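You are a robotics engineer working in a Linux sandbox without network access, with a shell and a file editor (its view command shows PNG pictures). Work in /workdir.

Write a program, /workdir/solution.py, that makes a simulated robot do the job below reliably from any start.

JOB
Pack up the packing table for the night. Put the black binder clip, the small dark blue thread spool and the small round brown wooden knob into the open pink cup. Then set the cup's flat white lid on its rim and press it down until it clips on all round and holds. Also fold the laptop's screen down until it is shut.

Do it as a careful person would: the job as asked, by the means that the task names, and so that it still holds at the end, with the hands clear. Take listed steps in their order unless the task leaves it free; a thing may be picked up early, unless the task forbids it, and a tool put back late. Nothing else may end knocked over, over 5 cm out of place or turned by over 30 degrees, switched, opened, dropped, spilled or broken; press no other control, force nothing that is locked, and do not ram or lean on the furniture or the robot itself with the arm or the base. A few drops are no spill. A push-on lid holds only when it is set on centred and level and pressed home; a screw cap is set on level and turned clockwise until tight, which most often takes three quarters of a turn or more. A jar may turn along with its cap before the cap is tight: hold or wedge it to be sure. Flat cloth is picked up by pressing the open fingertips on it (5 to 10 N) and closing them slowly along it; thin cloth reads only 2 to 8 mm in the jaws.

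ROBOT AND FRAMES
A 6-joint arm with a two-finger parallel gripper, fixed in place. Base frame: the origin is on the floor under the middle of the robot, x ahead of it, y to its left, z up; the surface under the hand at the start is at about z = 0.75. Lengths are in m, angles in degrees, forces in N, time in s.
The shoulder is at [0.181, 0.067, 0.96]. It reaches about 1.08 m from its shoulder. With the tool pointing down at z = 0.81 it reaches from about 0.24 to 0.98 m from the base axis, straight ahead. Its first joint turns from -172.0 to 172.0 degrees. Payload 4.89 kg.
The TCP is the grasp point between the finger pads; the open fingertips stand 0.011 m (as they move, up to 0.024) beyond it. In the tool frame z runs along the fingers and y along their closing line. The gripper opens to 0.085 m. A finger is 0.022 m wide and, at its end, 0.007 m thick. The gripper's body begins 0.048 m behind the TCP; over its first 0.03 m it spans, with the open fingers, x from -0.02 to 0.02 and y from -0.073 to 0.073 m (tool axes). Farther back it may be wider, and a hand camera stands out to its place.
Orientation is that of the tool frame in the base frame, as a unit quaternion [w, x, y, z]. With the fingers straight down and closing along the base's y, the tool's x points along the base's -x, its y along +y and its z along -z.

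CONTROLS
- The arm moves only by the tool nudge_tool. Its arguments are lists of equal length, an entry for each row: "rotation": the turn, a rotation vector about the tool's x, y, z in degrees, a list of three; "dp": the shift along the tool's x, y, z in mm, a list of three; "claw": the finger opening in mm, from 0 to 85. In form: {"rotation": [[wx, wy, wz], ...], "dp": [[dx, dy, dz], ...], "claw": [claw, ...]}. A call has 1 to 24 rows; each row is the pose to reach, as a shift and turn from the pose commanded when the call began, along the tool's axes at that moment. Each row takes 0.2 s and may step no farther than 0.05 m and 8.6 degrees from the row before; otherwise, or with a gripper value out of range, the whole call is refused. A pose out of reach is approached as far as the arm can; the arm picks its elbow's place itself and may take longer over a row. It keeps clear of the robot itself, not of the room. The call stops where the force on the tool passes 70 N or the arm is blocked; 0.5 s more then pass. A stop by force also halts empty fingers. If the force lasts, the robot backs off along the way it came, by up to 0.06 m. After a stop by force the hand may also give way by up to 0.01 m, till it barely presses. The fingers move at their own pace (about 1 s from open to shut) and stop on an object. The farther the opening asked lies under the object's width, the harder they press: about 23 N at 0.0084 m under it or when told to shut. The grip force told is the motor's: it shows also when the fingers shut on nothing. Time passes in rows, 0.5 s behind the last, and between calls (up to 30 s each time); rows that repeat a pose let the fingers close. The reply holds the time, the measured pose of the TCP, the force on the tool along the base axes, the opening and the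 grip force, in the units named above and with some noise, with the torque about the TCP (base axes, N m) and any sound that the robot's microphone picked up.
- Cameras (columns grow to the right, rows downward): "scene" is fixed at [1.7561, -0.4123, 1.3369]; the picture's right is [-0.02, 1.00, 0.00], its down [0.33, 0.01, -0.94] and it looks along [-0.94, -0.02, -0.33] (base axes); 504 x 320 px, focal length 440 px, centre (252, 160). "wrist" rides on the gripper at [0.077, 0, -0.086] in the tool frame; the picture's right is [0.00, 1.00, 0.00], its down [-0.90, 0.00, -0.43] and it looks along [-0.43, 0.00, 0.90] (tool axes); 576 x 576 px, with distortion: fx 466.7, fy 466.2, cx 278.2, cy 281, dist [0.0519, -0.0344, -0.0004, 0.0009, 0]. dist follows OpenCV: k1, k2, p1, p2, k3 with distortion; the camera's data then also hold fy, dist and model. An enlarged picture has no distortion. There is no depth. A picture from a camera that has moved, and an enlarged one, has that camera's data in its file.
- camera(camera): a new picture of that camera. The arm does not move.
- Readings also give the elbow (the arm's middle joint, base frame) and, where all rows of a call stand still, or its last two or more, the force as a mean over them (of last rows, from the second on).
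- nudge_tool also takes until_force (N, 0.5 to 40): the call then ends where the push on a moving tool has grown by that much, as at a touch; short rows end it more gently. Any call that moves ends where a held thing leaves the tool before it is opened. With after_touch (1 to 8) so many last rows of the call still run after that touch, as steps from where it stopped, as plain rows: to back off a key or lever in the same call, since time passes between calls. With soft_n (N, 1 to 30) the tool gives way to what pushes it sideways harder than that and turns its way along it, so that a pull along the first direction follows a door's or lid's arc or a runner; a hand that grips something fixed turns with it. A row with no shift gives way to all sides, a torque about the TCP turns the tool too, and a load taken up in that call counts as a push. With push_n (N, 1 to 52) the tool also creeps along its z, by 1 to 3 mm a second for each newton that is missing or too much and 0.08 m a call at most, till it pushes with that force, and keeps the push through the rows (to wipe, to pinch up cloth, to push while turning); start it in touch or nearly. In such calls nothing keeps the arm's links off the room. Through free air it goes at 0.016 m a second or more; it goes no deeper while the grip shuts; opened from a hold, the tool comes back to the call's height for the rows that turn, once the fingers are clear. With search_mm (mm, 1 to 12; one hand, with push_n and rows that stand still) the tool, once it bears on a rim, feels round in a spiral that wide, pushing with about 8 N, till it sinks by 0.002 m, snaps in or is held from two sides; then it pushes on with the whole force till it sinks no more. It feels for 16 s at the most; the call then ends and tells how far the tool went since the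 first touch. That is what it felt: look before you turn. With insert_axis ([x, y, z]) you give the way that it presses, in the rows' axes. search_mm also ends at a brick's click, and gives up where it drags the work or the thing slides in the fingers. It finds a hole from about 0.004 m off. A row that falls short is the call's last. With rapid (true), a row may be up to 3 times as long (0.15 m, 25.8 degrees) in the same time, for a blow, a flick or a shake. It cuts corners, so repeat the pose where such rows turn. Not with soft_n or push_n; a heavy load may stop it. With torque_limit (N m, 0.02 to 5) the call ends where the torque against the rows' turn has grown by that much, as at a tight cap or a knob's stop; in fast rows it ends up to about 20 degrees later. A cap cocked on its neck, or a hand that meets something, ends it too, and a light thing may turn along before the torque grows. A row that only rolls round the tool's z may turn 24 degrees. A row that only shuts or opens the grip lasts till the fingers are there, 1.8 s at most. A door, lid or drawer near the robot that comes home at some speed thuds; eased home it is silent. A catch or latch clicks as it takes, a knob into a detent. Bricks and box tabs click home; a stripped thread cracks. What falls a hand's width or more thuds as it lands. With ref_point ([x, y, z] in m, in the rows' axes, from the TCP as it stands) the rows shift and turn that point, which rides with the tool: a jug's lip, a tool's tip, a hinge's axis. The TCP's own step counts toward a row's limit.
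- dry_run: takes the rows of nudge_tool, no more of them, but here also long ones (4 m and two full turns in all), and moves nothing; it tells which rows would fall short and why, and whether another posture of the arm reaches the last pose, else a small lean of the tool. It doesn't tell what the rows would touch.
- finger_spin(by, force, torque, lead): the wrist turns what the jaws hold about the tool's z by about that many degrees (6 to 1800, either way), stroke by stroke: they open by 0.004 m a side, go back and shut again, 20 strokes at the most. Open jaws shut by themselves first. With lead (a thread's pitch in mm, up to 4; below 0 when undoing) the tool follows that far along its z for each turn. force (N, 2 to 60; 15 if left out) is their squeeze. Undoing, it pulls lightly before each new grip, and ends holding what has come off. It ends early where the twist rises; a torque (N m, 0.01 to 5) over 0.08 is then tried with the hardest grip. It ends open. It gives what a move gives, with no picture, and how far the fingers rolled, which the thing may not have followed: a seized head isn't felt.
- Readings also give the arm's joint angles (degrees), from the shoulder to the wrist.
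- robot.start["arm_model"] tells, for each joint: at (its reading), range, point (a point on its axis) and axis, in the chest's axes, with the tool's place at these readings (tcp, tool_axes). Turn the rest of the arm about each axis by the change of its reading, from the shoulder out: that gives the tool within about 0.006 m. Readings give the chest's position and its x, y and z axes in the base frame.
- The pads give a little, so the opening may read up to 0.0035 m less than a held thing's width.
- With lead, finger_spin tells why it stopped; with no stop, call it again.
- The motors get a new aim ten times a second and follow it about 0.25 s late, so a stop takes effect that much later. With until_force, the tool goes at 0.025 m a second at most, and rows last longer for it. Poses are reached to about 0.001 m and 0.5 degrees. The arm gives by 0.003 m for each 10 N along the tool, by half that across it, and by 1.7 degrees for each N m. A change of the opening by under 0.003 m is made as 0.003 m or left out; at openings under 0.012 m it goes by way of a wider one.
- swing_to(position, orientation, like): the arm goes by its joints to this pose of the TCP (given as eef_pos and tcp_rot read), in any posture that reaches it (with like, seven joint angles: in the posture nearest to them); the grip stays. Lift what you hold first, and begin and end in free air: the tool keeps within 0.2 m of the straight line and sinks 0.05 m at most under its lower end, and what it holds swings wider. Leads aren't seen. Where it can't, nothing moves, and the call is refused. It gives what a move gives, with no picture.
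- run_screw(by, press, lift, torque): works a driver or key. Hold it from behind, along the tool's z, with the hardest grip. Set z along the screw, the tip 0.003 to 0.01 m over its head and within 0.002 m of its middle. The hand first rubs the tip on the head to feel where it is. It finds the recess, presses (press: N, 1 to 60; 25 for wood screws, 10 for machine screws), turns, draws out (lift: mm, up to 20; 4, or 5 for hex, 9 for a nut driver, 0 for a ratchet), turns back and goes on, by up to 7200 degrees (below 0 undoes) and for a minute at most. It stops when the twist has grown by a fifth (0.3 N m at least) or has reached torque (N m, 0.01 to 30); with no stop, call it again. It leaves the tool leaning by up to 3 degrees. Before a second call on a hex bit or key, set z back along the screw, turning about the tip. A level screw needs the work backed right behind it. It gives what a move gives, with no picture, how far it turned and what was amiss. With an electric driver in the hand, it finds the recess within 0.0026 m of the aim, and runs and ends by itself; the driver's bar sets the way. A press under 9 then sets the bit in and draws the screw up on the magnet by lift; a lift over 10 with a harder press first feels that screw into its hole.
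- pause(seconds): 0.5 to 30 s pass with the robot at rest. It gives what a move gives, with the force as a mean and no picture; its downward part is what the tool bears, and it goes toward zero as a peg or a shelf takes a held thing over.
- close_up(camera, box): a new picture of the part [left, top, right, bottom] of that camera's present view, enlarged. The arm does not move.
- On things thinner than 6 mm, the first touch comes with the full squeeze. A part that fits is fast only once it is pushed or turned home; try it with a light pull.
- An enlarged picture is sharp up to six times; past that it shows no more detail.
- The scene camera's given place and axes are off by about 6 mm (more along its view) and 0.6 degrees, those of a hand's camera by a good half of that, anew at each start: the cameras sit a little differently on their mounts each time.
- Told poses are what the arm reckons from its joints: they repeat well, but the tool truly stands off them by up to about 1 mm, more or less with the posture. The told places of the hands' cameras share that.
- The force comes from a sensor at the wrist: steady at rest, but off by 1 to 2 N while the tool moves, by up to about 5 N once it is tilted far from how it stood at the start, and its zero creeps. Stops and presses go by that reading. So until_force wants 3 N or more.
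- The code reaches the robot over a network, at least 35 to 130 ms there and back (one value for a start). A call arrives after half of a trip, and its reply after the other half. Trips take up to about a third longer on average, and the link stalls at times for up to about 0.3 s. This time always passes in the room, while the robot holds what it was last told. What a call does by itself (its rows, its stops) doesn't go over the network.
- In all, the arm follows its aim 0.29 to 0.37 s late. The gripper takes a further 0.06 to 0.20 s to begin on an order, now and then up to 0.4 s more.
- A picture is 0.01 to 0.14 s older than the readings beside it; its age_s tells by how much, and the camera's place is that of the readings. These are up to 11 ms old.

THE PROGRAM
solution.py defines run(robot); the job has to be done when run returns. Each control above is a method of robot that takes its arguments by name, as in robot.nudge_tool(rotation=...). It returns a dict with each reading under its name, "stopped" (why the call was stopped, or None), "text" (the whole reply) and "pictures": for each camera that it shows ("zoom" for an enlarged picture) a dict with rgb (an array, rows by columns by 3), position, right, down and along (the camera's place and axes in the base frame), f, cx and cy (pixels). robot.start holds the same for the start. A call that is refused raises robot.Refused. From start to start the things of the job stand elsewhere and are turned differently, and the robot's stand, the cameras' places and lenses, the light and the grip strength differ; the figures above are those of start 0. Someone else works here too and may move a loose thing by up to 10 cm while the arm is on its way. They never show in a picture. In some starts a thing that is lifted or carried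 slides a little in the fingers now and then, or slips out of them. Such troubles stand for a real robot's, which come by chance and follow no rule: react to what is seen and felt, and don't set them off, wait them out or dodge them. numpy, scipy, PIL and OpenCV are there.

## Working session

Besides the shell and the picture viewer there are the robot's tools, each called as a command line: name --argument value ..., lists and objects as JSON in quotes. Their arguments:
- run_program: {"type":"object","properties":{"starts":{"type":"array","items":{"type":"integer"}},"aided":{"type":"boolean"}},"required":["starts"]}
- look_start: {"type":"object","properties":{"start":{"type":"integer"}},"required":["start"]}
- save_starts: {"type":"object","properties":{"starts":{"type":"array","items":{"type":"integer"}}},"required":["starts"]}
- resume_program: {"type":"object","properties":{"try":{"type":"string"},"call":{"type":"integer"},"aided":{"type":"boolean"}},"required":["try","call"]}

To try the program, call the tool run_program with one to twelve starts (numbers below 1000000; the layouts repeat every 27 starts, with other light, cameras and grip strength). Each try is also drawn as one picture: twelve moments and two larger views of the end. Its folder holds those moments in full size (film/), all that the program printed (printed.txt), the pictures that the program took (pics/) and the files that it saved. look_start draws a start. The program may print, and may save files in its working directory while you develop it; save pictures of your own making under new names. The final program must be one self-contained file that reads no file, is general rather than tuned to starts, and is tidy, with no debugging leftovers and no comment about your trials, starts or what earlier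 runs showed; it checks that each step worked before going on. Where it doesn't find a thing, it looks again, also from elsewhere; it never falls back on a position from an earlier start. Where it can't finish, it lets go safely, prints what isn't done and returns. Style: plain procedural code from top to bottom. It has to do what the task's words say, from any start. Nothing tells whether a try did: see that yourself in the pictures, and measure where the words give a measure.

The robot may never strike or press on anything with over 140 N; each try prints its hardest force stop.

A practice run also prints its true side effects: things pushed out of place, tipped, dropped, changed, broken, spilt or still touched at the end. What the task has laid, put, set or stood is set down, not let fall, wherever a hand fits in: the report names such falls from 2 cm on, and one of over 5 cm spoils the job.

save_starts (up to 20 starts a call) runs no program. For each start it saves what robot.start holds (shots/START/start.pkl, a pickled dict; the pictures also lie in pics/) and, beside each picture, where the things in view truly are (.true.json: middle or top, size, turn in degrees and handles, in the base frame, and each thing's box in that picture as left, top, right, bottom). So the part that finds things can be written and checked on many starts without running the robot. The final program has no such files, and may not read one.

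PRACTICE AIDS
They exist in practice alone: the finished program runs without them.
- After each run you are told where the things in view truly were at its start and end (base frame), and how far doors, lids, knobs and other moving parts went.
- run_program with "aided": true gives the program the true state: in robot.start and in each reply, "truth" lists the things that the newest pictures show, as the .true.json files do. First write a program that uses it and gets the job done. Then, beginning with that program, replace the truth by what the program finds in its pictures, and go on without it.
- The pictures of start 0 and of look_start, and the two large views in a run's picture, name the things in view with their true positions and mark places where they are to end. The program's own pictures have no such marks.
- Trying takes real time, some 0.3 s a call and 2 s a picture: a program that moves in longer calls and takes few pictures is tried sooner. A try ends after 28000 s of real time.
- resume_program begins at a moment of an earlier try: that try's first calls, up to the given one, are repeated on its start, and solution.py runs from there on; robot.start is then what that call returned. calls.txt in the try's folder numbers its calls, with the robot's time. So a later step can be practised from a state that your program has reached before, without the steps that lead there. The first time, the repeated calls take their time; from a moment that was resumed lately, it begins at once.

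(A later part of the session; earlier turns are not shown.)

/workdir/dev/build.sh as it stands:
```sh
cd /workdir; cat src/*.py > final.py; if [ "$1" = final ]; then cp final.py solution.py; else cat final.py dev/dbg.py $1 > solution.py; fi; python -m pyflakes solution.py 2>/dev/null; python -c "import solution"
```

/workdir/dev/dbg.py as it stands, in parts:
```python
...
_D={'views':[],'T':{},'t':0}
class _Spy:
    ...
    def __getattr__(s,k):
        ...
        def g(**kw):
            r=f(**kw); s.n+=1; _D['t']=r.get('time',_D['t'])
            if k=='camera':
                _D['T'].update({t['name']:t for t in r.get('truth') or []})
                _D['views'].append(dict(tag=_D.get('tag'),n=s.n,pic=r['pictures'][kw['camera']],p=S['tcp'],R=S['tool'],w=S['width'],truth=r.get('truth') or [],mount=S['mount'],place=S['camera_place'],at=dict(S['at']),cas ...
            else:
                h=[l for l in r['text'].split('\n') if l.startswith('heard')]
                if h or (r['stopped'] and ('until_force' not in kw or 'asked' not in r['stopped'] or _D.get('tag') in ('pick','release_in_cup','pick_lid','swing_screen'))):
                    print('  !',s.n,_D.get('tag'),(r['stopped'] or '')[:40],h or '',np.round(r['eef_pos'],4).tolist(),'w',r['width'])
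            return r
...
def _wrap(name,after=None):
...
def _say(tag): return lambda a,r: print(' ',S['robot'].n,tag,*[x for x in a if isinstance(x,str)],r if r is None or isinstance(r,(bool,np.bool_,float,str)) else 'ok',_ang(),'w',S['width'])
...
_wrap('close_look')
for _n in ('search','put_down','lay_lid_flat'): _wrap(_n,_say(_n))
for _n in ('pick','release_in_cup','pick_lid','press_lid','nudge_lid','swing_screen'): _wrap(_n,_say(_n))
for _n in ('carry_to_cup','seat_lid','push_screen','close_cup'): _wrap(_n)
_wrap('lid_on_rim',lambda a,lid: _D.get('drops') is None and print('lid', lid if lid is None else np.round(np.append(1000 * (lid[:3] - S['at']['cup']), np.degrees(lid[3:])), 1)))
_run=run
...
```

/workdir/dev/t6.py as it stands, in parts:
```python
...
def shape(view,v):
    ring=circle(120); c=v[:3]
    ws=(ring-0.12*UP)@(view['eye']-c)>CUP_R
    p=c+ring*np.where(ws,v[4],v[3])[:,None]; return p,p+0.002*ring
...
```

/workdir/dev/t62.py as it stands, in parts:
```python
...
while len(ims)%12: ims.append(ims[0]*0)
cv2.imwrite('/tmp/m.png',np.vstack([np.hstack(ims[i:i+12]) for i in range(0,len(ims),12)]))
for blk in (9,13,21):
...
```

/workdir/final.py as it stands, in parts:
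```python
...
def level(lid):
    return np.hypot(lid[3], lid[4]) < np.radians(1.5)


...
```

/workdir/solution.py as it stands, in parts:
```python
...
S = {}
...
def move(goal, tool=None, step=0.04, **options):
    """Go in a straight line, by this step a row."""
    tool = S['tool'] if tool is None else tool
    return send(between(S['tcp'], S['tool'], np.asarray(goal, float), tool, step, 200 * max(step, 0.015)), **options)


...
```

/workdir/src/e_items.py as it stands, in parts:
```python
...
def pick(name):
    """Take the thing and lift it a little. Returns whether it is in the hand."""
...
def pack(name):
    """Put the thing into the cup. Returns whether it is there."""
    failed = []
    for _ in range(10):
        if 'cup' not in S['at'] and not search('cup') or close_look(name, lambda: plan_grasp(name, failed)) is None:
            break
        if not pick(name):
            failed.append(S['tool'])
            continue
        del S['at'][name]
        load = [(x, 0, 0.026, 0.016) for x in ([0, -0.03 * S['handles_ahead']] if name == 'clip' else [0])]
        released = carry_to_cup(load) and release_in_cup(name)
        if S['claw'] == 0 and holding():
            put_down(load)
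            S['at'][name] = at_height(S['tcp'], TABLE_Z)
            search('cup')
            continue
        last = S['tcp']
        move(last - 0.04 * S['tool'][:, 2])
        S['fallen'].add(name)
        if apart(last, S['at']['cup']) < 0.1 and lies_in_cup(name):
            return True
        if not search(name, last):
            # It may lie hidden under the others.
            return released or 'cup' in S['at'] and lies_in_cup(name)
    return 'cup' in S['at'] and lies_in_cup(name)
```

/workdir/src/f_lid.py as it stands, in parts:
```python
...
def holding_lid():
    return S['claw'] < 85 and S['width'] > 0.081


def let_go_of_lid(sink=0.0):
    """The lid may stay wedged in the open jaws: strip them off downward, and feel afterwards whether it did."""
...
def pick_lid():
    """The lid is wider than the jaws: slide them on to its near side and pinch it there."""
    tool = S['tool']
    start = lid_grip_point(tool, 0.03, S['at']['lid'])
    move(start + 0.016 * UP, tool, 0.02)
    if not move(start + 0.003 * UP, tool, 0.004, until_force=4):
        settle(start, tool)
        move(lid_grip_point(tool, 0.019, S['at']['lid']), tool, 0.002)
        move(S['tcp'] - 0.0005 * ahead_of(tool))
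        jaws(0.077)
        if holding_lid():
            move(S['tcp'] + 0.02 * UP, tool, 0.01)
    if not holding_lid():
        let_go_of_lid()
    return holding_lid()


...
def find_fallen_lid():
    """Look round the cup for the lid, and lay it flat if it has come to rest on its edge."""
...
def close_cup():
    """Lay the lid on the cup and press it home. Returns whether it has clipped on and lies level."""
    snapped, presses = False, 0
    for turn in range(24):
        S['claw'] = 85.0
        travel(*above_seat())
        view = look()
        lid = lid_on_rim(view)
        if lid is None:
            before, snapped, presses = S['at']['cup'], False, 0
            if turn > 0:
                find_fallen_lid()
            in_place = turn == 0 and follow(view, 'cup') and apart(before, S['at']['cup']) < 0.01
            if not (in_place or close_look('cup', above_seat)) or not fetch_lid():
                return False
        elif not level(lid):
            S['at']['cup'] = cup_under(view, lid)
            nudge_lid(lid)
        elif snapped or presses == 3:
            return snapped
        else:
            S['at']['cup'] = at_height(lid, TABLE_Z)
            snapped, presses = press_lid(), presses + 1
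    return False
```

```bash
cd /workdir && ls runs/060_start140 runs/060_start140/pics runs/060_start140/film | head -90; cat runs/060_start140/pics/$(ls runs/060_start140/pics | grep json | tail -1); head -5 runs/060_start140/calls.txt; cat runs/060_start140/printed.txt
```

```text
runs/060_start140:
calls.txt
film
film.png
pics
printed.txt
solution.py

runs/060_start140/film:
00_0s.png
01_19s.png
02_46s.png
03_67s.png
04_84s.png
05_104s.png
06_124s.png
07_147s.png
08_173s.png
09_206s.png
10_245s.png
11_284s.png

runs/060_start140/pics:
000_scene.json
000_scene.png
000_wrist.json
000_wrist.png
003_wrist.json
003_wrist.png
007_wrist.json
007_wrist.png
011_wrist.json
011_wrist.png
015_wrist.json
015_wrist.png
018_wrist.json
018_wrist.png
022_wrist.json
022_wrist.png
026_wrist.json
026_wrist.png
029_wrist.json
029_wrist.png
033_wrist.json
033_wrist.png
044_wrist.json
044_wrist.png
054_wrist.json
054_wrist.png
058_wrist.json
058_wrist.png
067_wrist.json
067_wrist.png
078_wrist.json
078_wrist.png
081_wrist.json
081_wrist.png
091_wrist.json
091_wrist.png
095_wrist.json
095_wrist.png
103_wrist.json
103_wrist.png
114_wrist.json
114_wrist.png
117_wrist.json
117_wrist.png
121_wrist.json
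121_wrist.png
136_wrist.json
136_wrist.png
150_wrist.json
150_wrist.png
165_wrist.json
165_wrist.png
171_wrist.json
171_wrist.png
{"position": [0.5727, -0.4171, 1.3028], "right": [0.0012, 1.0, -0.0016], "down": [0.9952, -0.0011, 0.0971], "along": [0.0971, -0.0017, -0.9952], "f": 466.7, "cx": 278.2, "cy": 281.0, "fy": 466.2, "dist": [0.0519, -0.0344, -0.0004, 0.0009, 0], "model": "radial", "age_s": 0.035}1 3.0 s nudge_tool
2 3.9 s nudge_tool
3 4.0 s camera
4 7.6 s nudge_tool
5 8.5 s nudge_tool
The table is packed up.
```

```bash
cd /workdir && cat > dev/sheet.py <<'E'
"""sheet.py run -> /tmp/m.png : per try the filled cup (twice), the pressed lid, the last film frame"""
import sys,glob,cv2,numpy as np
rows=[]; W=230
for d in sorted(glob.glob('/workdir/runs/%s_*'%sys.argv[1]),key=lambda d:int(d.split('start')[1])):
    P=[cv2.imread(f) for f in sorted(glob.glob(d+'/pics/*_wrist.png'))]
    def pink(p):
        p=p[140:420,140:420].astype(float)+6; return np.mean((np.log(p[...,2]/p[...,1])>0.45)&(p[...,0]>0.9*p[...,1]))
    def white(p): return p[230:330,240:320].mean()>120 and p[230:330,240:320].std(axis=(0,1)).max()<14
    last=max(i for i in range(len(P)) if pink(P[i])>0.35 and not white(P[i]))
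    lid=max(i for i in range(len(P)) if pink(P[i])>0.03)
    crop=lambda p,g=1: cv2.resize(np.clip(255*(p[130:420,135:425]/255.)**g,0,255).astype(np.uint8),(W,W),interpolation=cv2.INTER_AREA)
    f=cv2.imread(sorted(glob.glob(d+'/film/*.png'))[-1]); h,w=f.shape[:2]; f=f[int(.2*h):,int(.3*w):]
    r=np.hstack([crop(P[last],0.6),crop(P[lid]),cv2.resize(f,(int(W*1.35),W),interpolation=cv2.INTER_AREA)])
    cv2.putText(r,d.split('_')[-1],(3,16),0,0.55,(0,255,255),2); rows.append(r)
if len(rows)%2: rows.append(rows[0]*0)
cv2.imwrite('/tmp/m.png',np.vstack([np.hstack(rows[i:i+2]) for i in range(0,len(rows),2)]))
E
python dev/sheet.py 060
```

```text
(no output)
```

View /tmp/m.png

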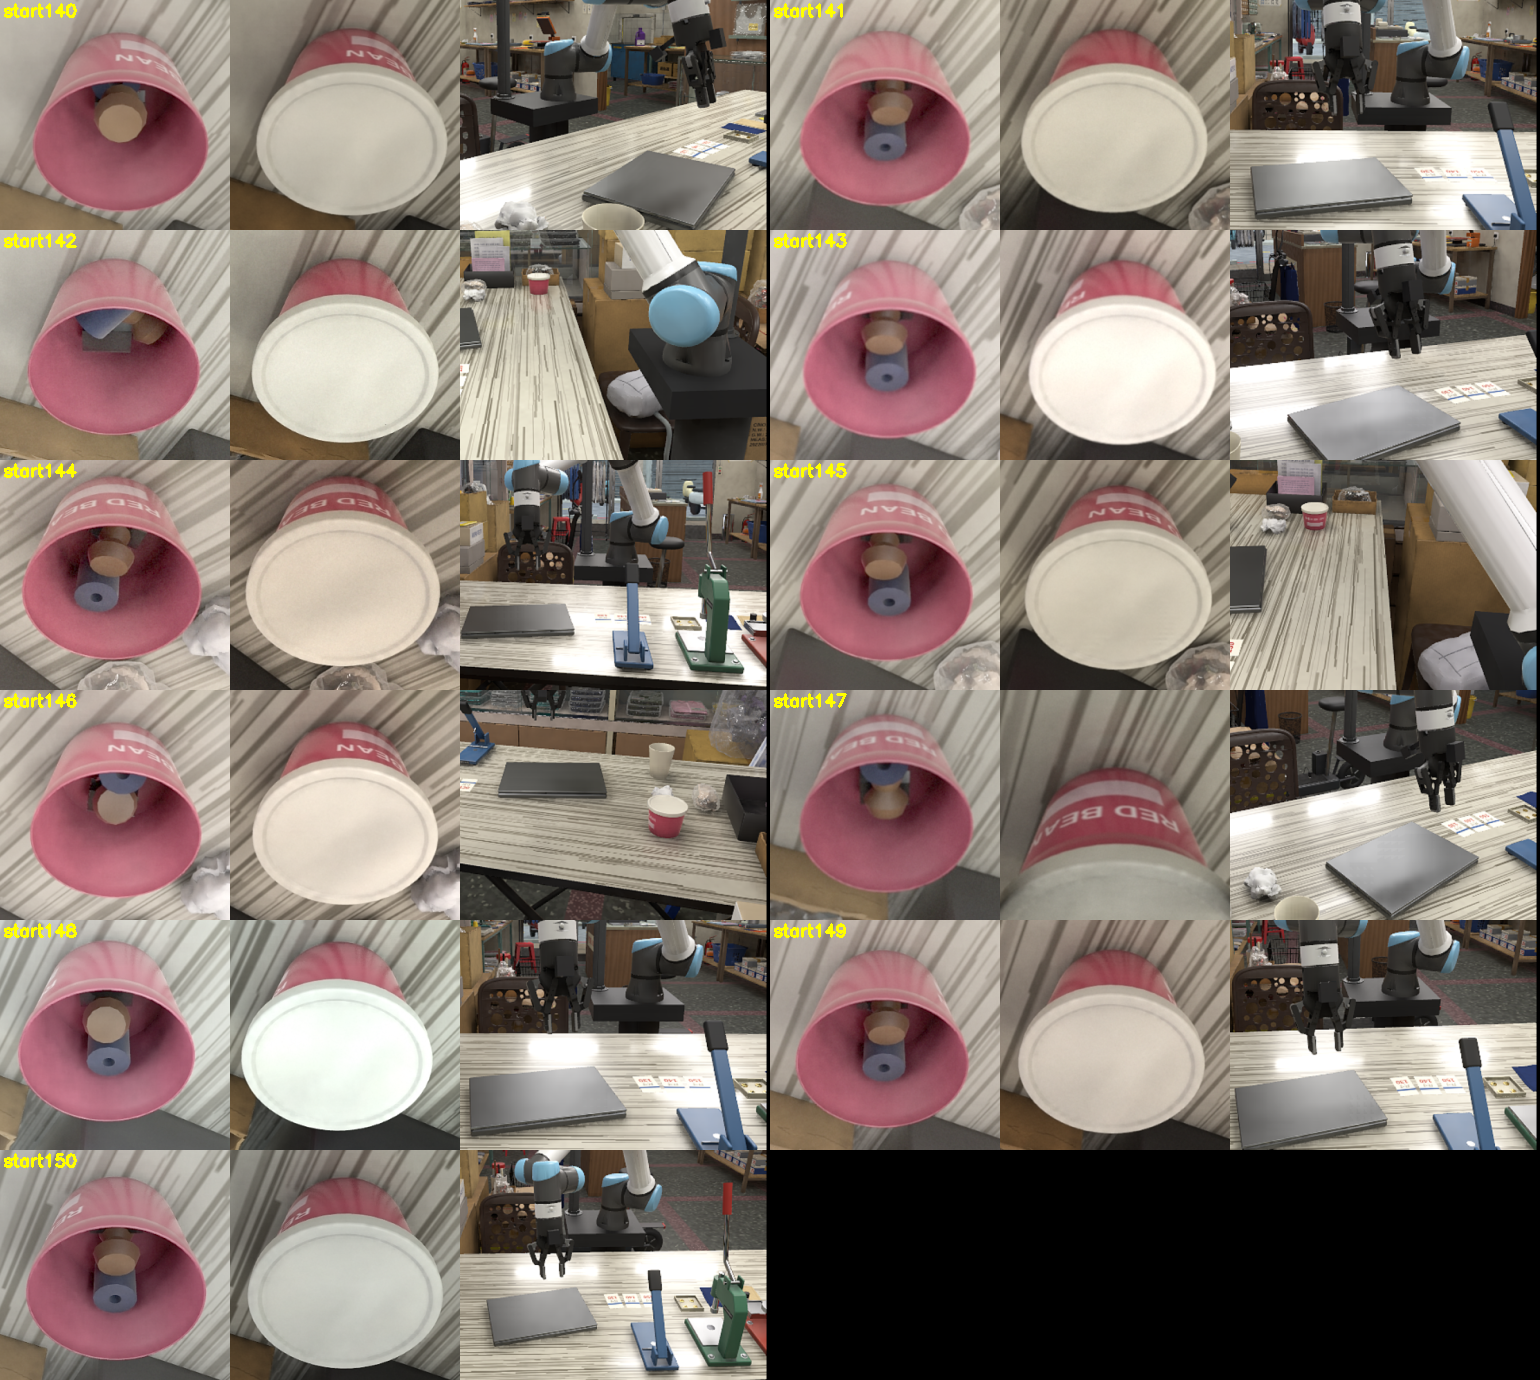

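```bash
cd /workdir && python - <<'E'
d=open('dev/dbg.py').read()
d=d.replace("for _n in ('pick','release_in_cup','pick_lid','press_lid','nudge_lid','swing_screen'): _wrap(_n,_say(_n))",
"for _n in ('pick','release_in_cup','pick_lid','press_lid','nudge_lid','swing_screen'): _wrap(_n,lambda a,r,n=_n: r or _say(n)(a,r))")
d=d.replace("if h or (r['stopped'] and ('until_force' not in kw or 'asked' not in r['stopped'] or _D.get('tag') in ('pick','release_in_cup','pick_lid','swing_screen'))):",
"if (h and 'snap' not in h[0]) or (r['stopped'] and ('until_force' not in kw or 'asked' not in r['stopped'] or _D.get('tag') in ('pick','pick_lid','swing_screen'))):")
d=d.replace("_D.get('drops') is None and print('lid', lid if lid is None else","_D.get('drops') is None and lid is not None and not level(lid) and print('lid', lid if lid is None else")
d=d.replace("for _n in ('search','put_down','lay_lid_flat')","for _n in ('search','put_down','lay_lid_flat','turn_lid_over')")
open('dev/dbg.py','w').write(d)
E
sh dev/build.sh
```

```text
(no output)
```

run_program --starts '[162,163,164,165,166,167,168,169,170,171,172,173]' --aided true

```text
start 162: the program ran to its end; ended at 300 s after 177 calls; force stops 0; side effects: none; picture: runs/061_start162/film.png
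truly, at the start (base frame, m): binder clip middle [0.376, -0.229, 0.758], turned -110.0 degrees; dessert cup middle [0.513, -0.846, 0.785], turned 92.0 degrees; thread spool middle [0.485, -0.159, 0.765], turned 65.0 degrees; drawer knob middle [0.52, -0.728, 0.762], turned 84.0 degrees; laptop lid middle [0.557, -0.437, 0.853], turned to 128.0 degrees (shut 0.0, open 135.0)
truly, at the end (base frame, m): dessert cup middle [0.513, -0.846, 0.785], turned 93.0 degrees; laptop lid middle [0.735, -0.399, 0.768], turned to -0.0 degrees (shut 0.0, open 135.0); laptop middle [0.733, -0.399, 0.757], turned 102.0 degrees; tag punch lever middle [0.879, -0.07, 0.886], turned to -0.0 degrees (shut 0.0, open 48.0); swing tag middle [0.65, -0.14, 0.75], turned -85.0 degrees; tag punch middle [0.885, -0.07, 0.779], turned -90.0 degrees; swing tag middle [0.65, -0.078, 0.75], turned -91.0 degrees; paper cup middle [0.86, -0.73, 0.798], turned -180.0 degrees; swing tag middle [0.65, -0.016, 0.75], turned -92.0 degrees; crumpled tissue middle [0.672, -0.735, 0.77], turned -160.0 degrees
truly, parts that move: laptop lid turns from 0 (shut) to 135 (open) degrees: 128 at the start, -0 to 128 on the way, -0 at the end; snap press lever turns from 0 (shut) to 55 (open) degrees: -0 at the start, -0 to -0 on the way, -0 at the end; tag punch lever turns from 0 (shut) to 48 (open) degrees: -0 at the start, -0 to -0 on the way, -0 at the end; snap press ram slides from 0 (shut) to 60 (open) mm: -0 at the start, -0 to -0 on the way, -0 at the end
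found clip:14 spool:2 knob:1 cup:2 lid:1 True
  32 pick clip False [-21, 10, 0] w 0.0577
  ! 43 carry_to_cup stopped in row 13: the held thing left t  [0.4003, -0.4501, 0.8133] w 0.0
  47 search clip True [-53, 0, 0] w 0.0853
The table is packed up.
t 300.3 cpu 25 calls 177 pics 27

start 163: the program ran to its end; ended at 269 s after 153 calls; force stops 0; side effects: none; picture: runs/061_start163/film.png
truly, at the start (base frame, m): binder clip middle [0.504, -0.077, 0.758], turned -174.0 degrees; dessert cup middle [0.532, -0.802, 0.785], turned 97.0 degrees; thread spool middle [0.476, -0.469, 0.765], turned -106.0 degrees; drawer knob middle [0.324, -0.892, 0.762], turned 29.0 degrees; laptop lid middle [0.557, -0.487, 0.853], turned to 128.0 degrees (shut 0.0, open 135.0)
truly, at the end (base frame, m): dessert cup middle [0.533, -0.801, 0.785], turned 98.0 degrees; laptop lid middle [0.732, -0.448, 0.768], turned to -0.0 degrees (shut 0.0, open 135.0); laptop middle [0.73, -0.449, 0.757], turned 102.0 degrees; tag punch lever middle [0.879, -0.12, 0.886], turned to -0.0 degrees (shut 0.0, open 48.0); swing tag middle [0.65, -0.19, 0.75], turned -85.0 degrees; tag punch middle [0.885, -0.12, 0.779], turned -90.0 degrees; swing tag middle [0.65, -0.128, 0.75], turned -91.0 degrees; paper cup middle [0.86, -0.78, 0.798], turned -180.0 degrees; swing tag middle [0.65, -0.066, 0.75], turned -92.0 degrees; crumpled tissue middle [0.672, -0.785, 0.77], turned -160.0 degrees
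truly, parts that move: laptop lid turns from 0 (shut) to 135 (open) degrees: 128 at the start, -0 to 128 on the way, -0 at the end; snap press lever turns from 0 (shut) to 55 (open) degrees: -0 at the start, -0 to -0 on the way, -0 at the end; snap press ram slides from 0 (shut) to 60 (open) mm: -0 at the start, -0 to -0 on the way, -0 at the end; tag punch lever turns from 0 (shut) to 48 (open) degrees: -0 at the start, -0 to -0 on the way, -0 at the end; badge die tray slides from 0 (shut) to 80 (open) mm: 0 at the start, 0 to 0 on the way, 0 at the end
found clip:15 spool:2 knob:1 cup:0 lid:1 True
The table is packed up.
t 269.3 cpu 20 calls 153 pics 23

start 164: the program ran to its end; ended at 284 s after 157 calls; force stops 0; side effects: none; picture: runs/061_start164/film.png
truly, at the start (base frame, m): binder clip middle [0.416, -0.094, 0.758], turned 0.0 degrees; dessert cup middle [0.475, -0.823, 0.785], turned 38.0 degrees; thread spool middle [0.355, -0.22, 0.765], turned -24.0 degrees; drawer knob middle [0.378, -0.859, 0.762], turned 25.0 degrees; laptop lid middle [0.557, -0.437, 0.853], turned to 128.0 degrees (shut 0.0, open 135.0)
truly, at the end (base frame, m): dessert cup middle [0.476, -0.824, 0.785], turned 37.0 degrees; laptop lid middle [0.734, -0.398, 0.768], turned to -0.0 degrees (shut 0.0, open 135.0); laptop middle [0.732, -0.398, 0.757], turned 102.0 degrees; tag punch lever middle [0.879, -0.07, 0.886], turned to -0.0 degrees (shut 0.0, open 48.0); swing tag middle [0.65, -0.14, 0.75], turned -85.0 degrees; tag punch middle [0.885, -0.07, 0.779], turned -90.0 degrees; swing tag middle [0.65, -0.078, 0.75], turned -91.0 degrees; paper cup middle [0.86, -0.73, 0.798], turned -180.0 degrees; swing tag middle [0.65, -0.016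, 0.75], turned -92.0 degrees; crumpled tissue middle [0.672, -0.735, 0.77], turned -160.0 degrees
truly, parts that move: laptop lid turns from 0 (shut) to 135 (open) degrees: 128 at the start, -0 to 128 on the way, -0 at the end; snap press lever turns from 0 (shut) to 55 (open) degrees: -0 at the start, -0 to -0 on the way, -0 at the end; tag punch lever turns from 0 (shut) to 48 (open) degrees: -0 at the start, -0 to -0 on the way, -0 at the end; snap press ram slides from 0 (shut) to 60 (open) mm: -0 at the start, -0 to -0 on the way, -0 at the end
found clip:16 spool:2 knob:1 cup:1 lid:1 True
The table is packed up.
t 283.8 cpu 20 calls 157 pics 23

start 165: the program ran to its end; ended at 277 s after 156 calls; force stops 0; side effects: none; picture: runs/061_start165/film.png
truly, at the start (base frame, m): binder clip middle [0.334, -0.012, 0.758], turned 109.0 degrees; dessert cup middle [0.554, -0.788, 0.785], turned 178.0 degrees; thread spool middle [0.451, -0.464, 0.765], turned -95.0 degrees; drawer knob middle [0.407, -0.875, 0.762], turned 166.0 degrees; laptop lid middle [0.557, -0.437, 0.853], turned to 128.0 degrees (shut 0.0, open 135.0); swing tag middle [0.65, -0.14, 0.75], turned -85.0 degrees; laptop middle [0.73, -0.4, 0.757], turned 102.0 degrees; swing tag middle [0.65, -0.078, 0.75], turned -91.0 degrees
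truly, at the end (base frame, m): dessert cup middle [0.554, -0.789, 0.785], turned 178.0 degrees; laptop lid middle [0.733, -0.4, 0.768], turned to -0.0 degrees (shut 0.0, open 135.0); laptop middle [0.732, -0.401, 0.757], turned 102.0 degrees; tag punch lever middle [0.879, -0.07, 0.886], turned to -0.0 degrees (shut 0.0, open 48.0); swing tag middle [0.65, -0.14, 0.75], turned -85.0 degrees; tag punch middle [0.885, -0.07, 0.779], turned -90.0 degrees; swing tag middle [0.65, -0.078, 0.75], turned -91.0 degrees; paper cup middle [0.86, -0.73, 0.798], turned 180.0 degrees; swing tag middle [0.65, -0.016, 0.75], turned -92.0 degrees; crumpled tissue middle [0.672, -0.735, 0.77], turned -160.0 degrees
truly, parts that move: laptop lid turns from 0 (shut) to 135 (open) degrees: 128 at the start, -0 to 128 on the way, -0 at the end; snap press lever turns from 0 (shut) to 55 (open) degrees: -0 at the start, -0 to -0 on the way, -0 at the end; tag punch lever turns from 0 (shut) to 48 (open) degrees: -0 at the start, -0 to -0 on the way, -0 at the end; snap press ram slides from 0 (shut) to 60 (open) mm: -0 at the start, -0 to -0 on the way, -0 at the end
found clip:15 spool:1 knob:2 cup:2 lid:2 True
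The table is packed up.
t 276.5 cpu 20 calls 156 pics 23

start 166: the program ran to its end; ended at 287 s after 166 calls; force stops 0; side effects: none; picture: runs/061_start166/film.png
truly, at the start (base frame, m): binder clip middle [0.484, -0.171, 0.758], turned 46.0 degrees; dessert cup middle [0.557, -0.838, 0.785], turned 92.0 degrees; thread spool middle [0.367, -0.462, 0.765], turned -61.0 degrees; drawer knob middle [0.538, -0.715, 0.762], turned -150.0 degrees; laptop lid middle [0.557, -0.487, 0.853], turned to 128.0 degrees (shut 0.0, open 135.0)
truly, at the end (base frame, m): dessert cup middle [0.558, -0.839, 0.785], turned 88.0 degrees; laptop lid middle [0.734, -0.449, 0.768], turned to -0.0 degrees (shut 0.0, open 135.0); laptop middle [0.732, -0.449, 0.757], turned 102.0 degrees; tag punch lever middle [0.879, -0.12, 0.886], turned to -0.0 degrees (shut 0.0, open 48.0); swing tag middle [0.65, -0.19, 0.75], turned -85.0 degrees; tag punch middle [0.885, -0.12, 0.779], turned -90.0 degrees; swing tag middle [0.65, -0.128, 0.75], turned -91.0 degrees; paper cup middle [0.86, -0.78, 0.798], turned 180.0 degrees; swing tag middle [0.65, -0.066, 0.75], turned -92.0 degrees; crumpled tissue middle [0.672, -0.785, 0.77], turned -160.0 degrees
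truly, parts that move: laptop lid turns from 0 (shut) to 135 (open) degrees: 128 at the start, -0 to 128 on the way, -0 at the end; snap press lever turns from 0 (shut) to 55 (open) degrees: -0 at the start, -0 to -0 on the way, -0 at the end; tag punch lever turns from 0 (shut) to 48 (open) degrees: -0 at the start, -0 to -0 on the way, -0 at the end; snap press ram slides from 0 (shut) to 60 (open) mm: -0 at the start, -0 to -0 on the way, -0 at the end
found clip:16 spool:1 knob:2 cup:2 lid:1 True
The table is packed up.
t 286.7 cpu 20 calls 166 pics 23

start 167: the program ran to its end; ended at 286 s after 166 calls; force stops 0; side effects: none; picture: runs/061_start167/film.png
truly, at the start (base frame, m): binder clip middle [0.586, -0.116, 0.758], turned 108.0 degrees; dessert cup middle [0.462, -0.759, 0.785], turned 164.0 degrees; thread spool middle [0.436, -0.421, 0.765], turned 84.0 degrees; drawer knob middle [0.352, -0.624, 0.762], turned 171.0 degrees; laptop lid middle [0.607, -0.387, 0.853], turned to 128.0 degrees (shut 0.0, open 135.0)
truly, at the end (base frame, m): dessert cup middle [0.463, -0.76, 0.785], turned 164.0 degrees; laptop lid middle [0.785, -0.349, 0.768], turned to -0.0 degrees (shut 0.0, open 135.0); laptop middle [0.783, -0.349, 0.757], turned 102.0 degrees; tag punch lever middle [0.929, -0.02, 0.886], turned to -0.0 degrees (shut 0.0, open 48.0); swing tag middle [0.7, -0.09, 0.75], turned -85.0 degrees; tag punch middle [0.935, -0.02, 0.779], turned -90.0 degrees; swing tag middle [0.7, -0.028, 0.75], turned -91.0 degrees; paper cup middle [0.91, -0.68, 0.798], turned -180.0 degrees; swing tag middle [0.7, 0.034, 0.75], turned -92.0 degrees; crumpled tissue middle [0.722, -0.685, 0.77], turned -160.0 degrees
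truly, parts that move: laptop lid turns from 0 (shut) to 135 (open) degrees: 128 at the start, -0 to 128 on the way, -0 at the end; tag punch lever turns from 0 (shut) to 48 (open) degrees: -0 at the start, -0 to -0 on the way, -0 at the end; snap press ram slides from 0 (shut) to 60 (open) mm: -0 at the start, -0 to -0 on the way, -0 at the end; snap press lever turns from 0 (shut) to 55 (open) degrees: -0 at the start, -0 to -0 on the way, -0 at the end; badge die tray slides from 0 (shut) to 80 (open) mm: 0 at the start, 0 to 0 on the way, 0 at the end
found clip:16 spool:1 knob:1 cup:1 lid:1 True
  32 pick clip False [18, 0, 0] w 0.058
The table is packed up.
t 285.9 cpu 23 calls 166 pics 25

start 168: the program ran to its end; ended at 371 s after 204 calls; force stops 0; side effects: none; picture: runs/061_start168/film.png
truly, at the start (base frame, m): binder clip middle [0.342, 0.047, 0.758], turned -93.0 degrees; dessert cup middle [0.521, -0.749, 0.785], turned 19.0 degrees; thread spool middle [0.503, -0.094, 0.765], turned -170.0 degrees; drawer knob middle [0.405, -0.74, 0.762], turned 149.0 degrees; laptop lid middle [0.557, -0.387, 0.853], turned to 128.0 degrees (shut 0.0, open 135.0); swing tag middle [0.65, -0.09, 0.75], turned -85.0 degrees; tag punch lever middle [0.879, -0.02, 0.886], turned to -0.0 degrees (shut 0.0, open 48.0); laptop middle [0.73, -0.35, 0.757], turned 102.0 degrees; swing tag middle [0.65, -0.028, 0.75], turned -91.0 degrees; swing tag middle [0.65, 0.034, 0.75], turned -92.0 degrees
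truly, at the end (base frame, m): dessert cup middle [0.522, -0.751, 0.785], turned 18.0 degrees; laptop lid middle [0.733, -0.349, 0.768], turned to -0.0 degrees (shut 0.0, open 135.0); laptop middle [0.731, -0.349, 0.757], turned 102.0 degrees; tag punch lever middle [0.879, -0.02, 0.886], turned to -0.0 degrees (shut 0.0, open 48.0); swing tag middle [0.65, -0.09, 0.75], turned -85.0 degrees; tag punch middle [0.885, -0.02, 0.779], turned -90.0 degrees; swing tag middle [0.65, -0.028, 0.75], turned -91.0 degrees; paper cup middle [0.86, -0.68, 0.798], turned 180.0 degrees; swing tag middle [0.65, 0.034, 0.75], turned -92.0 degrees; crumpled tissue middle [0.672, -0.685, 0.77], turned -160.0 degrees
truly, parts that move: laptop lid turns from 0 (shut) to 135 (open) degrees: 128 at the start, -0 to 128 on the way, -0 at the end; tag punch lever turns from 0 (shut) to 48 (open) degrees: -0 at the start, -0 to -0 on the way, -0 at the end
  28 search clip True [-90, 0, 0] w 0.0853
found clip:16 spool:1 knob:1 cup:1 lid:0 True
  55 pick spool False [-15, 0, 0] w 0.0585
  ! 109 seat_lid stopped in row 8: the held thing left th  [0.4386, -0.6155, 0.8375] w 0.0772
The table is packed up.
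t 371.3 cpu 35 calls 204 pics 32

start 169: the program ran to its end; ended at 440 s after 264 calls; force stops 0; side effects: none; picture: runs/061_start169/film.png
truly, at the start (base frame, m): binder clip middle [0.362, 0.127, 0.758], turned 42.0 degrees; dessert cup middle [0.407, -0.767, 0.785], turned 25.0 degrees; thread spool middle [0.451, -0.231, 0.765], turned 141.0 degrees; drawer knob middle [0.342, -0.622, 0.762], turned -78.0 degrees; laptop lid middle [0.557, -0.387, 0.853], turned to 128.0 degrees (shut 0.0, open 135.0); tape packet middle [-0.04, -0.8, 0.947], turned 172.0 degrees; vest box middle [-0.04, -0.798, 0.897], turned -179.0 degrees; label box middle [-0.015, -0.798, 0.81], turned 179.0 degrees
truly, at the end (base frame, m): dessert cup middle [0.408, -0.768, 0.785], turned 24.0 degrees; laptop lid middle [0.732, -0.348, 0.768], turned to -0.0 degrees (shut 0.0, open 135.0); laptop middle [0.73, -0.349, 0.757], turned 102.0 degrees; swing tag middle [0.65, -0.09, 0.75], turned -85.0 degrees; tag punch middle [0.885, -0.02, 0.779], turned -90.0 degrees; swing tag middle [0.65, -0.028, 0.75], turned -91.0 degrees; paper cup middle [0.86, -0.68, 0.798], turned -180.0 degrees; swing tag middle [0.65, 0.034, 0.75], turned -92.0 degrees; crumpled tissue middle [0.672, -0.685, 0.77], turned -160.0 degrees
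truly, parts that move: laptop lid turns from 0 (shut) to 135 (open) degrees: 128 at the start, -0 to 128 on the way, -0 at the end
found clip:16 spool:2 knob:1 cup:0 lid:1 True
  ! 100 seat_lid stopped in row 7: the held thing left th  [0.3423, -0.6246, 0.8408] w 0.076
  ! 135 seat_lid stopped in row 14: the held thing left t  [0.3533, -0.6291, 0.8626] w 0.0748
  165 lay_lid_flat True [-90, 0, 0] w 0.0575
  194 pick_lid False [-55, 8, 0] w 0.0769
The table is packed up.
t 439.7 cpu 46 calls 264 pics 37

start 170: the program ran to its end; ended at 278 s after 155 calls; force stops 0; side effects: none; picture: runs/061_start170/film.png
truly, at the start (base frame, m): binder clip middle [0.427, 0.085, 0.758], turned -22.0 degrees; dessert cup middle [0.495, -0.801, 0.785], turned -74.0 degrees; thread spool middle [0.543, -0.216, 0.765], turned 167.0 degrees; drawer knob middle [0.511, -0.682, 0.762], turned 99.0 degrees; laptop lid middle [0.557, -0.437, 0.853], turned to 128.0 degrees (shut 0.0, open 135.0); tape packet middle [-0.04, -0.85, 0.947], turned 172.0 degrees
truly, at the end (base frame, m): dessert cup middle [0.496, -0.803, 0.785], turned -74.0 degrees; laptop lid middle [0.732, -0.399, 0.768], turned to -0.0 degrees (shut 0.0, open 135.0); laptop middle [0.73, -0.399, 0.757], turned 102.0 degrees; tag punch lever middle [0.879, -0.07, 0.886], turned to -0.0 degrees (shut 0.0, open 48.0); swing tag middle [0.65, -0.14, 0.75], turned -85.0 degrees; tag punch middle [0.885, -0.07, 0.779], turned -90.0 degrees; swing tag middle [0.65, -0.078, 0.75], turned -91.0 degrees; paper cup middle [0.86, -0.73, 0.798], turned -180.0 degrees; swing tag middle [0.65, -0.016, 0.75], turned -92.0 degrees; crumpled tissue middle [0.672, -0.735, 0.77], turned -160.0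 degrees
truly, parts that move: laptop lid turns from 0 (shut) to 135 (open) degrees: 128 at the start, -0 to 128 on the way, -0 at the end; snap press lever turns from 0 (shut) to 55 (open) degrees: -0 at the start, -0 to -0 on the way, -0 at the end; snap press ram slides from 0 (shut) to 60 (open) mm: -0 at the start, -0 to -0 on the way, -0 at the end; badge die tray slides from 0 (shut) to 80 (open) mm: 0 at the start, 0 to 0 on the way, 0 at the end; tag punch lever turns from 0 (shut) to 48 (open) degrees: -0 at the start, -0 to -0 on the way, -0 at the end
found clip:14 spool:1 knob:1 cup:1 lid:1 True
The table is packed up.
t 277.7 cpu 21 calls 155 pics 23

start 171: the program ran to its end; ended at 303 s after 168 calls; force stops 0; side effects: none; picture: runs/061_start171/film.png
truly, at the start (base frame, m): binder clip middle [0.386, -0.005, 0.758], turned -20.0 degrees; dessert cup middle [0.544, -0.718, 0.785], turned -111.0 degrees; thread spool middle [0.485, -0.126, 0.765], turned -94.0 degrees; drawer knob middle [0.31, -0.677, 0.762], turned 135.0 degrees; laptop lid middle [0.557, -0.387, 0.853], turned to 128.0 degrees (shut 0.0, open 135.0)
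truly, at the end (base frame, m): dessert cup middle [0.544, -0.718, 0.785], turned -111.0 degrees; laptop lid middle [0.731, -0.348, 0.768], turned to -0.0 degrees (shut 0.0, open 135.0); laptop middle [0.729, -0.349, 0.757], turned 103.0 degrees; tag punch lever middle [0.879, -0.02, 0.886], turned to -0.0 degrees (shut 0.0, open 48.0); swing tag middle [0.65, -0.09, 0.75], turned -85.0 degrees; tag punch middle [0.885, -0.02, 0.779], turned -90.0 degrees; swing tag middle [0.65, -0.028, 0.75], turned -91.0 degrees; paper cup middle [0.86, -0.68, 0.798], turned -180.0 degrees; swing tag middle [0.65, 0.034, 0.75], turned -92.0 degrees; crumpled tissue middle [0.672, -0.685, 0.77], turned -160.0 degrees
truly, parts that move: laptop lid turns from 0 (shut) to 135 (open) degrees: 128 at the start, -0 to 128 on the way, -0 at the end; snap press lever turns from 0 (shut) to 55 (open) degrees: -0 at the start, -0 to -0 on the way, -0 at the end; tag punch lever turns from 0 (shut) to 48 (open) degrees: -0 at the start, -0 to -0 on the way, -0 at the end; snap press ram slides from 0 (shut) to 60 (open) mm: -0 at the start, -0 to -0 on the way, -0 at the end
found clip:14 spool:3 knob:1 cup:1 lid:1 True
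  ! 32 carry_to_cup stopped in row 22: the held thing left t  [0.389, -0.3956, 0.8214] w 0.0
  36 search clip True [-50, 0, 0] w 0.0853
The table is packed up.
t 303.2 cpu 22 calls 168 pics 25

start 172: the program ran to its end; ended at 291 s after 168 calls; force stops 0; side effects: none; picture: runs/061_start172/film.png
truly, at the start (base frame, m): binder clip middle [0.47, -0.113, 0.758], turned -150.0 degrees; dessert cup middle [0.585, -0.743, 0.785], turned -175.0 degrees; thread spool middle [0.532, -0.256, 0.765], turned -20.0 degrees; drawer knob middle [0.41, -0.725, 0.762], turned 57.0 degrees; laptop lid middle [0.607, -0.387, 0.853], turned to 128.0 degrees (shut 0.0, open 135.0); snap press lever middle [0.851, 0.17, 1.1], turned to -0.0 degrees (shut 0.0, open 55.0)
truly, at the end (base frame, m): dessert cup middle [0.585, -0.745, 0.785], turned -174.0 degrees; laptop lid middle [0.781, -0.348, 0.768], turned to -0.0 degrees (shut 0.0, open 135.0); laptop middle [0.779, -0.349, 0.757], turned 102.0 degrees; tag punch lever middle [0.929, -0.02, 0.886], turned to -0.0 degrees (shut 0.0, open 48.0); swing tag middle [0.7, -0.09, 0.75], turned -85.0 degrees; tag punch middle [0.935, -0.02, 0.779], turned -90.0 degrees; swing tag middle [0.7, -0.028, 0.75], turned -91.0 degrees; paper cup middle [0.91, -0.68, 0.798], turned 180.0 degrees; swing tag middle [0.7, 0.034, 0.75], turned -92.0 degrees; crumpled tissue middle [0.722, -0.685, 0.77], turned -160.0 degrees
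truly, parts that move: laptop lid turns from 0 (shut) to 135 (open) degrees: 128 at the start, -0 to 128 on the way, -0 at the end; snap press lever turns from 0 (shut) to 55 (open) degrees: -0 at the start, -0 to -0 on the way, -0 at the end; tag punch lever turns from 0 (shut) to 48 (open) degrees: -0 at the start, -0 to -0 on the way, -0 at the end; snap press ram slides from 0 (shut) to 60 (open) mm: -0 at the start, -0 to -0 on the way, -0 at the end
found clip:13 spool:1 knob:0 cup:0 lid:1 True
  70 pick knob False [-60, 0, 0] w 0.0581
The table is packed up.
t 290.8 cpu 22 calls 168 pics 25

start 173: the program ran to its end; ended at 281 s after 160 calls; force stops 0; side effects: none; picture: runs/061_start173/film.png
truly, at the start (base frame, m): binder clip middle [0.423, -0.044, 0.758], turned -11.0 degrees; dessert cup middle [0.528, -0.682, 0.785], turned -178.0 degrees; thread spool middle [0.509, -0.111, 0.765], turned -80.0 degrees; drawer knob middle [0.313, -0.658, 0.762], turned 22.0 degrees; laptop lid middle [0.557, -0.387, 0.853], turned to 128.0 degrees (shut 0.0, open 135.0); tag punch lever middle [0.879, -0.02, 0.886], turned to -0.0 degrees (shut 0.0, open 48.0); swing tag middle [0.65, -0.09, 0.75], turned -85.0 degrees; swing tag middle [0.65, -0.028, 0.75], turned -91.0 degrees; snap press ram middle [0.83, 0.17, 0.888], slid to -0.0 (shut 0.0, open 0.06); swing tag middle [0.65, 0.034, 0.75], turned -92.0 degrees
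truly, at the end (base frame, m): dessert cup middle [0.529, -0.683, 0.785], turned -179.0 degrees; laptop lid middle [0.732, -0.349, 0.768], turned to -0.0 degrees (shut 0.0, open 135.0); laptop middle [0.73, -0.349, 0.757], turned 102.0 degrees; tag punch lever middle [0.879, -0.02, 0.886], turned to -0.0 degrees (shut 0.0, open 48.0); swing tag middle [0.65, -0.09, 0.75], turned -85.0 degrees; tag punch middle [0.885, -0.02, 0.779], turned -90.0 degrees; swing tag middle [0.65, -0.028, 0.75], turned -91.0 degrees; paper cup middle [0.86, -0.68, 0.798], turned -180.0 degrees; swing tag middle [0.65, 0.034, 0.75], turned -92.0 degrees; crumpled tissue middle [0.672, -0.685, 0.77], turned -160.0 degrees
truly, parts that move: laptop lid turns from 0 (shut) to 135 (open) degrees: 128 at the start, -0 to 128 on the way, -0 at the end; tag punch lever turns from 0 (shut) to 48 (open) degrees: -0 at the start, -0 to -0 on the way, -0 at the end; snap press ram slides from 0 (shut) to 60 (open) mm: -0 at the start, -0 to -0 on the way, -0 at the end
found clip:17 spool:3 knob:1 cup:2 lid:2 True
The table is packed up.
t 281.0 cpu 19 calls 160 pics 23
```

```bash
cd /workdir && python - <<'E'
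s=open('src/e_items.py').read()
s=s.replace("""        if not pick(name):
            failed.append""","""        if not pick(name):
            print(f'The fingers did not get hold of the {name}.')
            failed.append""")
s=s.replace("""        last = S['tcp']
        move(last - 0.04""","""        if not released:
            print(f'The {name} slipped out of the fingers.')
        last = S['tcp']
        move(last - 0.04""")
open('src/e_items.py','w').write(s)
s=open('src/f_lid.py').read()
s=s.replace("""    if not holding_lid():
        let_go_of_lid()
    return holding_lid()""","""    if not holding_lid():
        print('The fingers did not keep hold of the lid.')
        let_go_of_lid()
    return holding_lid()""")
s=s.replace("""            if turn > 0:
                find_fallen_lid()""","""            if turn > 0:
                print('The lid did not get on to the cup.')
                find_fallen_lid()""")
s=s.replace("""        elif not level(lid):
            S['at']['cup'] = cup_under""","""        elif not level(lid):
            print('The lid lies askew on the rim.')
            S['at']['cup'] = cup_under""")
open('src/f_lid.py','w').write(s)
E
sh dev/build.sh final && diff dev/final_v1.py solution.py; cp solution.py dev/final_v2.py
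```

```text
1075a1076
>             print(f'The fingers did not get hold of the {name}.')
1085a1087,1088
>         if not released:
>             print(f'The {name} slipped out of the fingers.')
1176a1180
>         print('The fingers did not keep hold of the lid.')
1429a1434
>                 print('The lid did not get on to the cup.')
1434a1440
>             print('The lid lies askew on the rim.')
```

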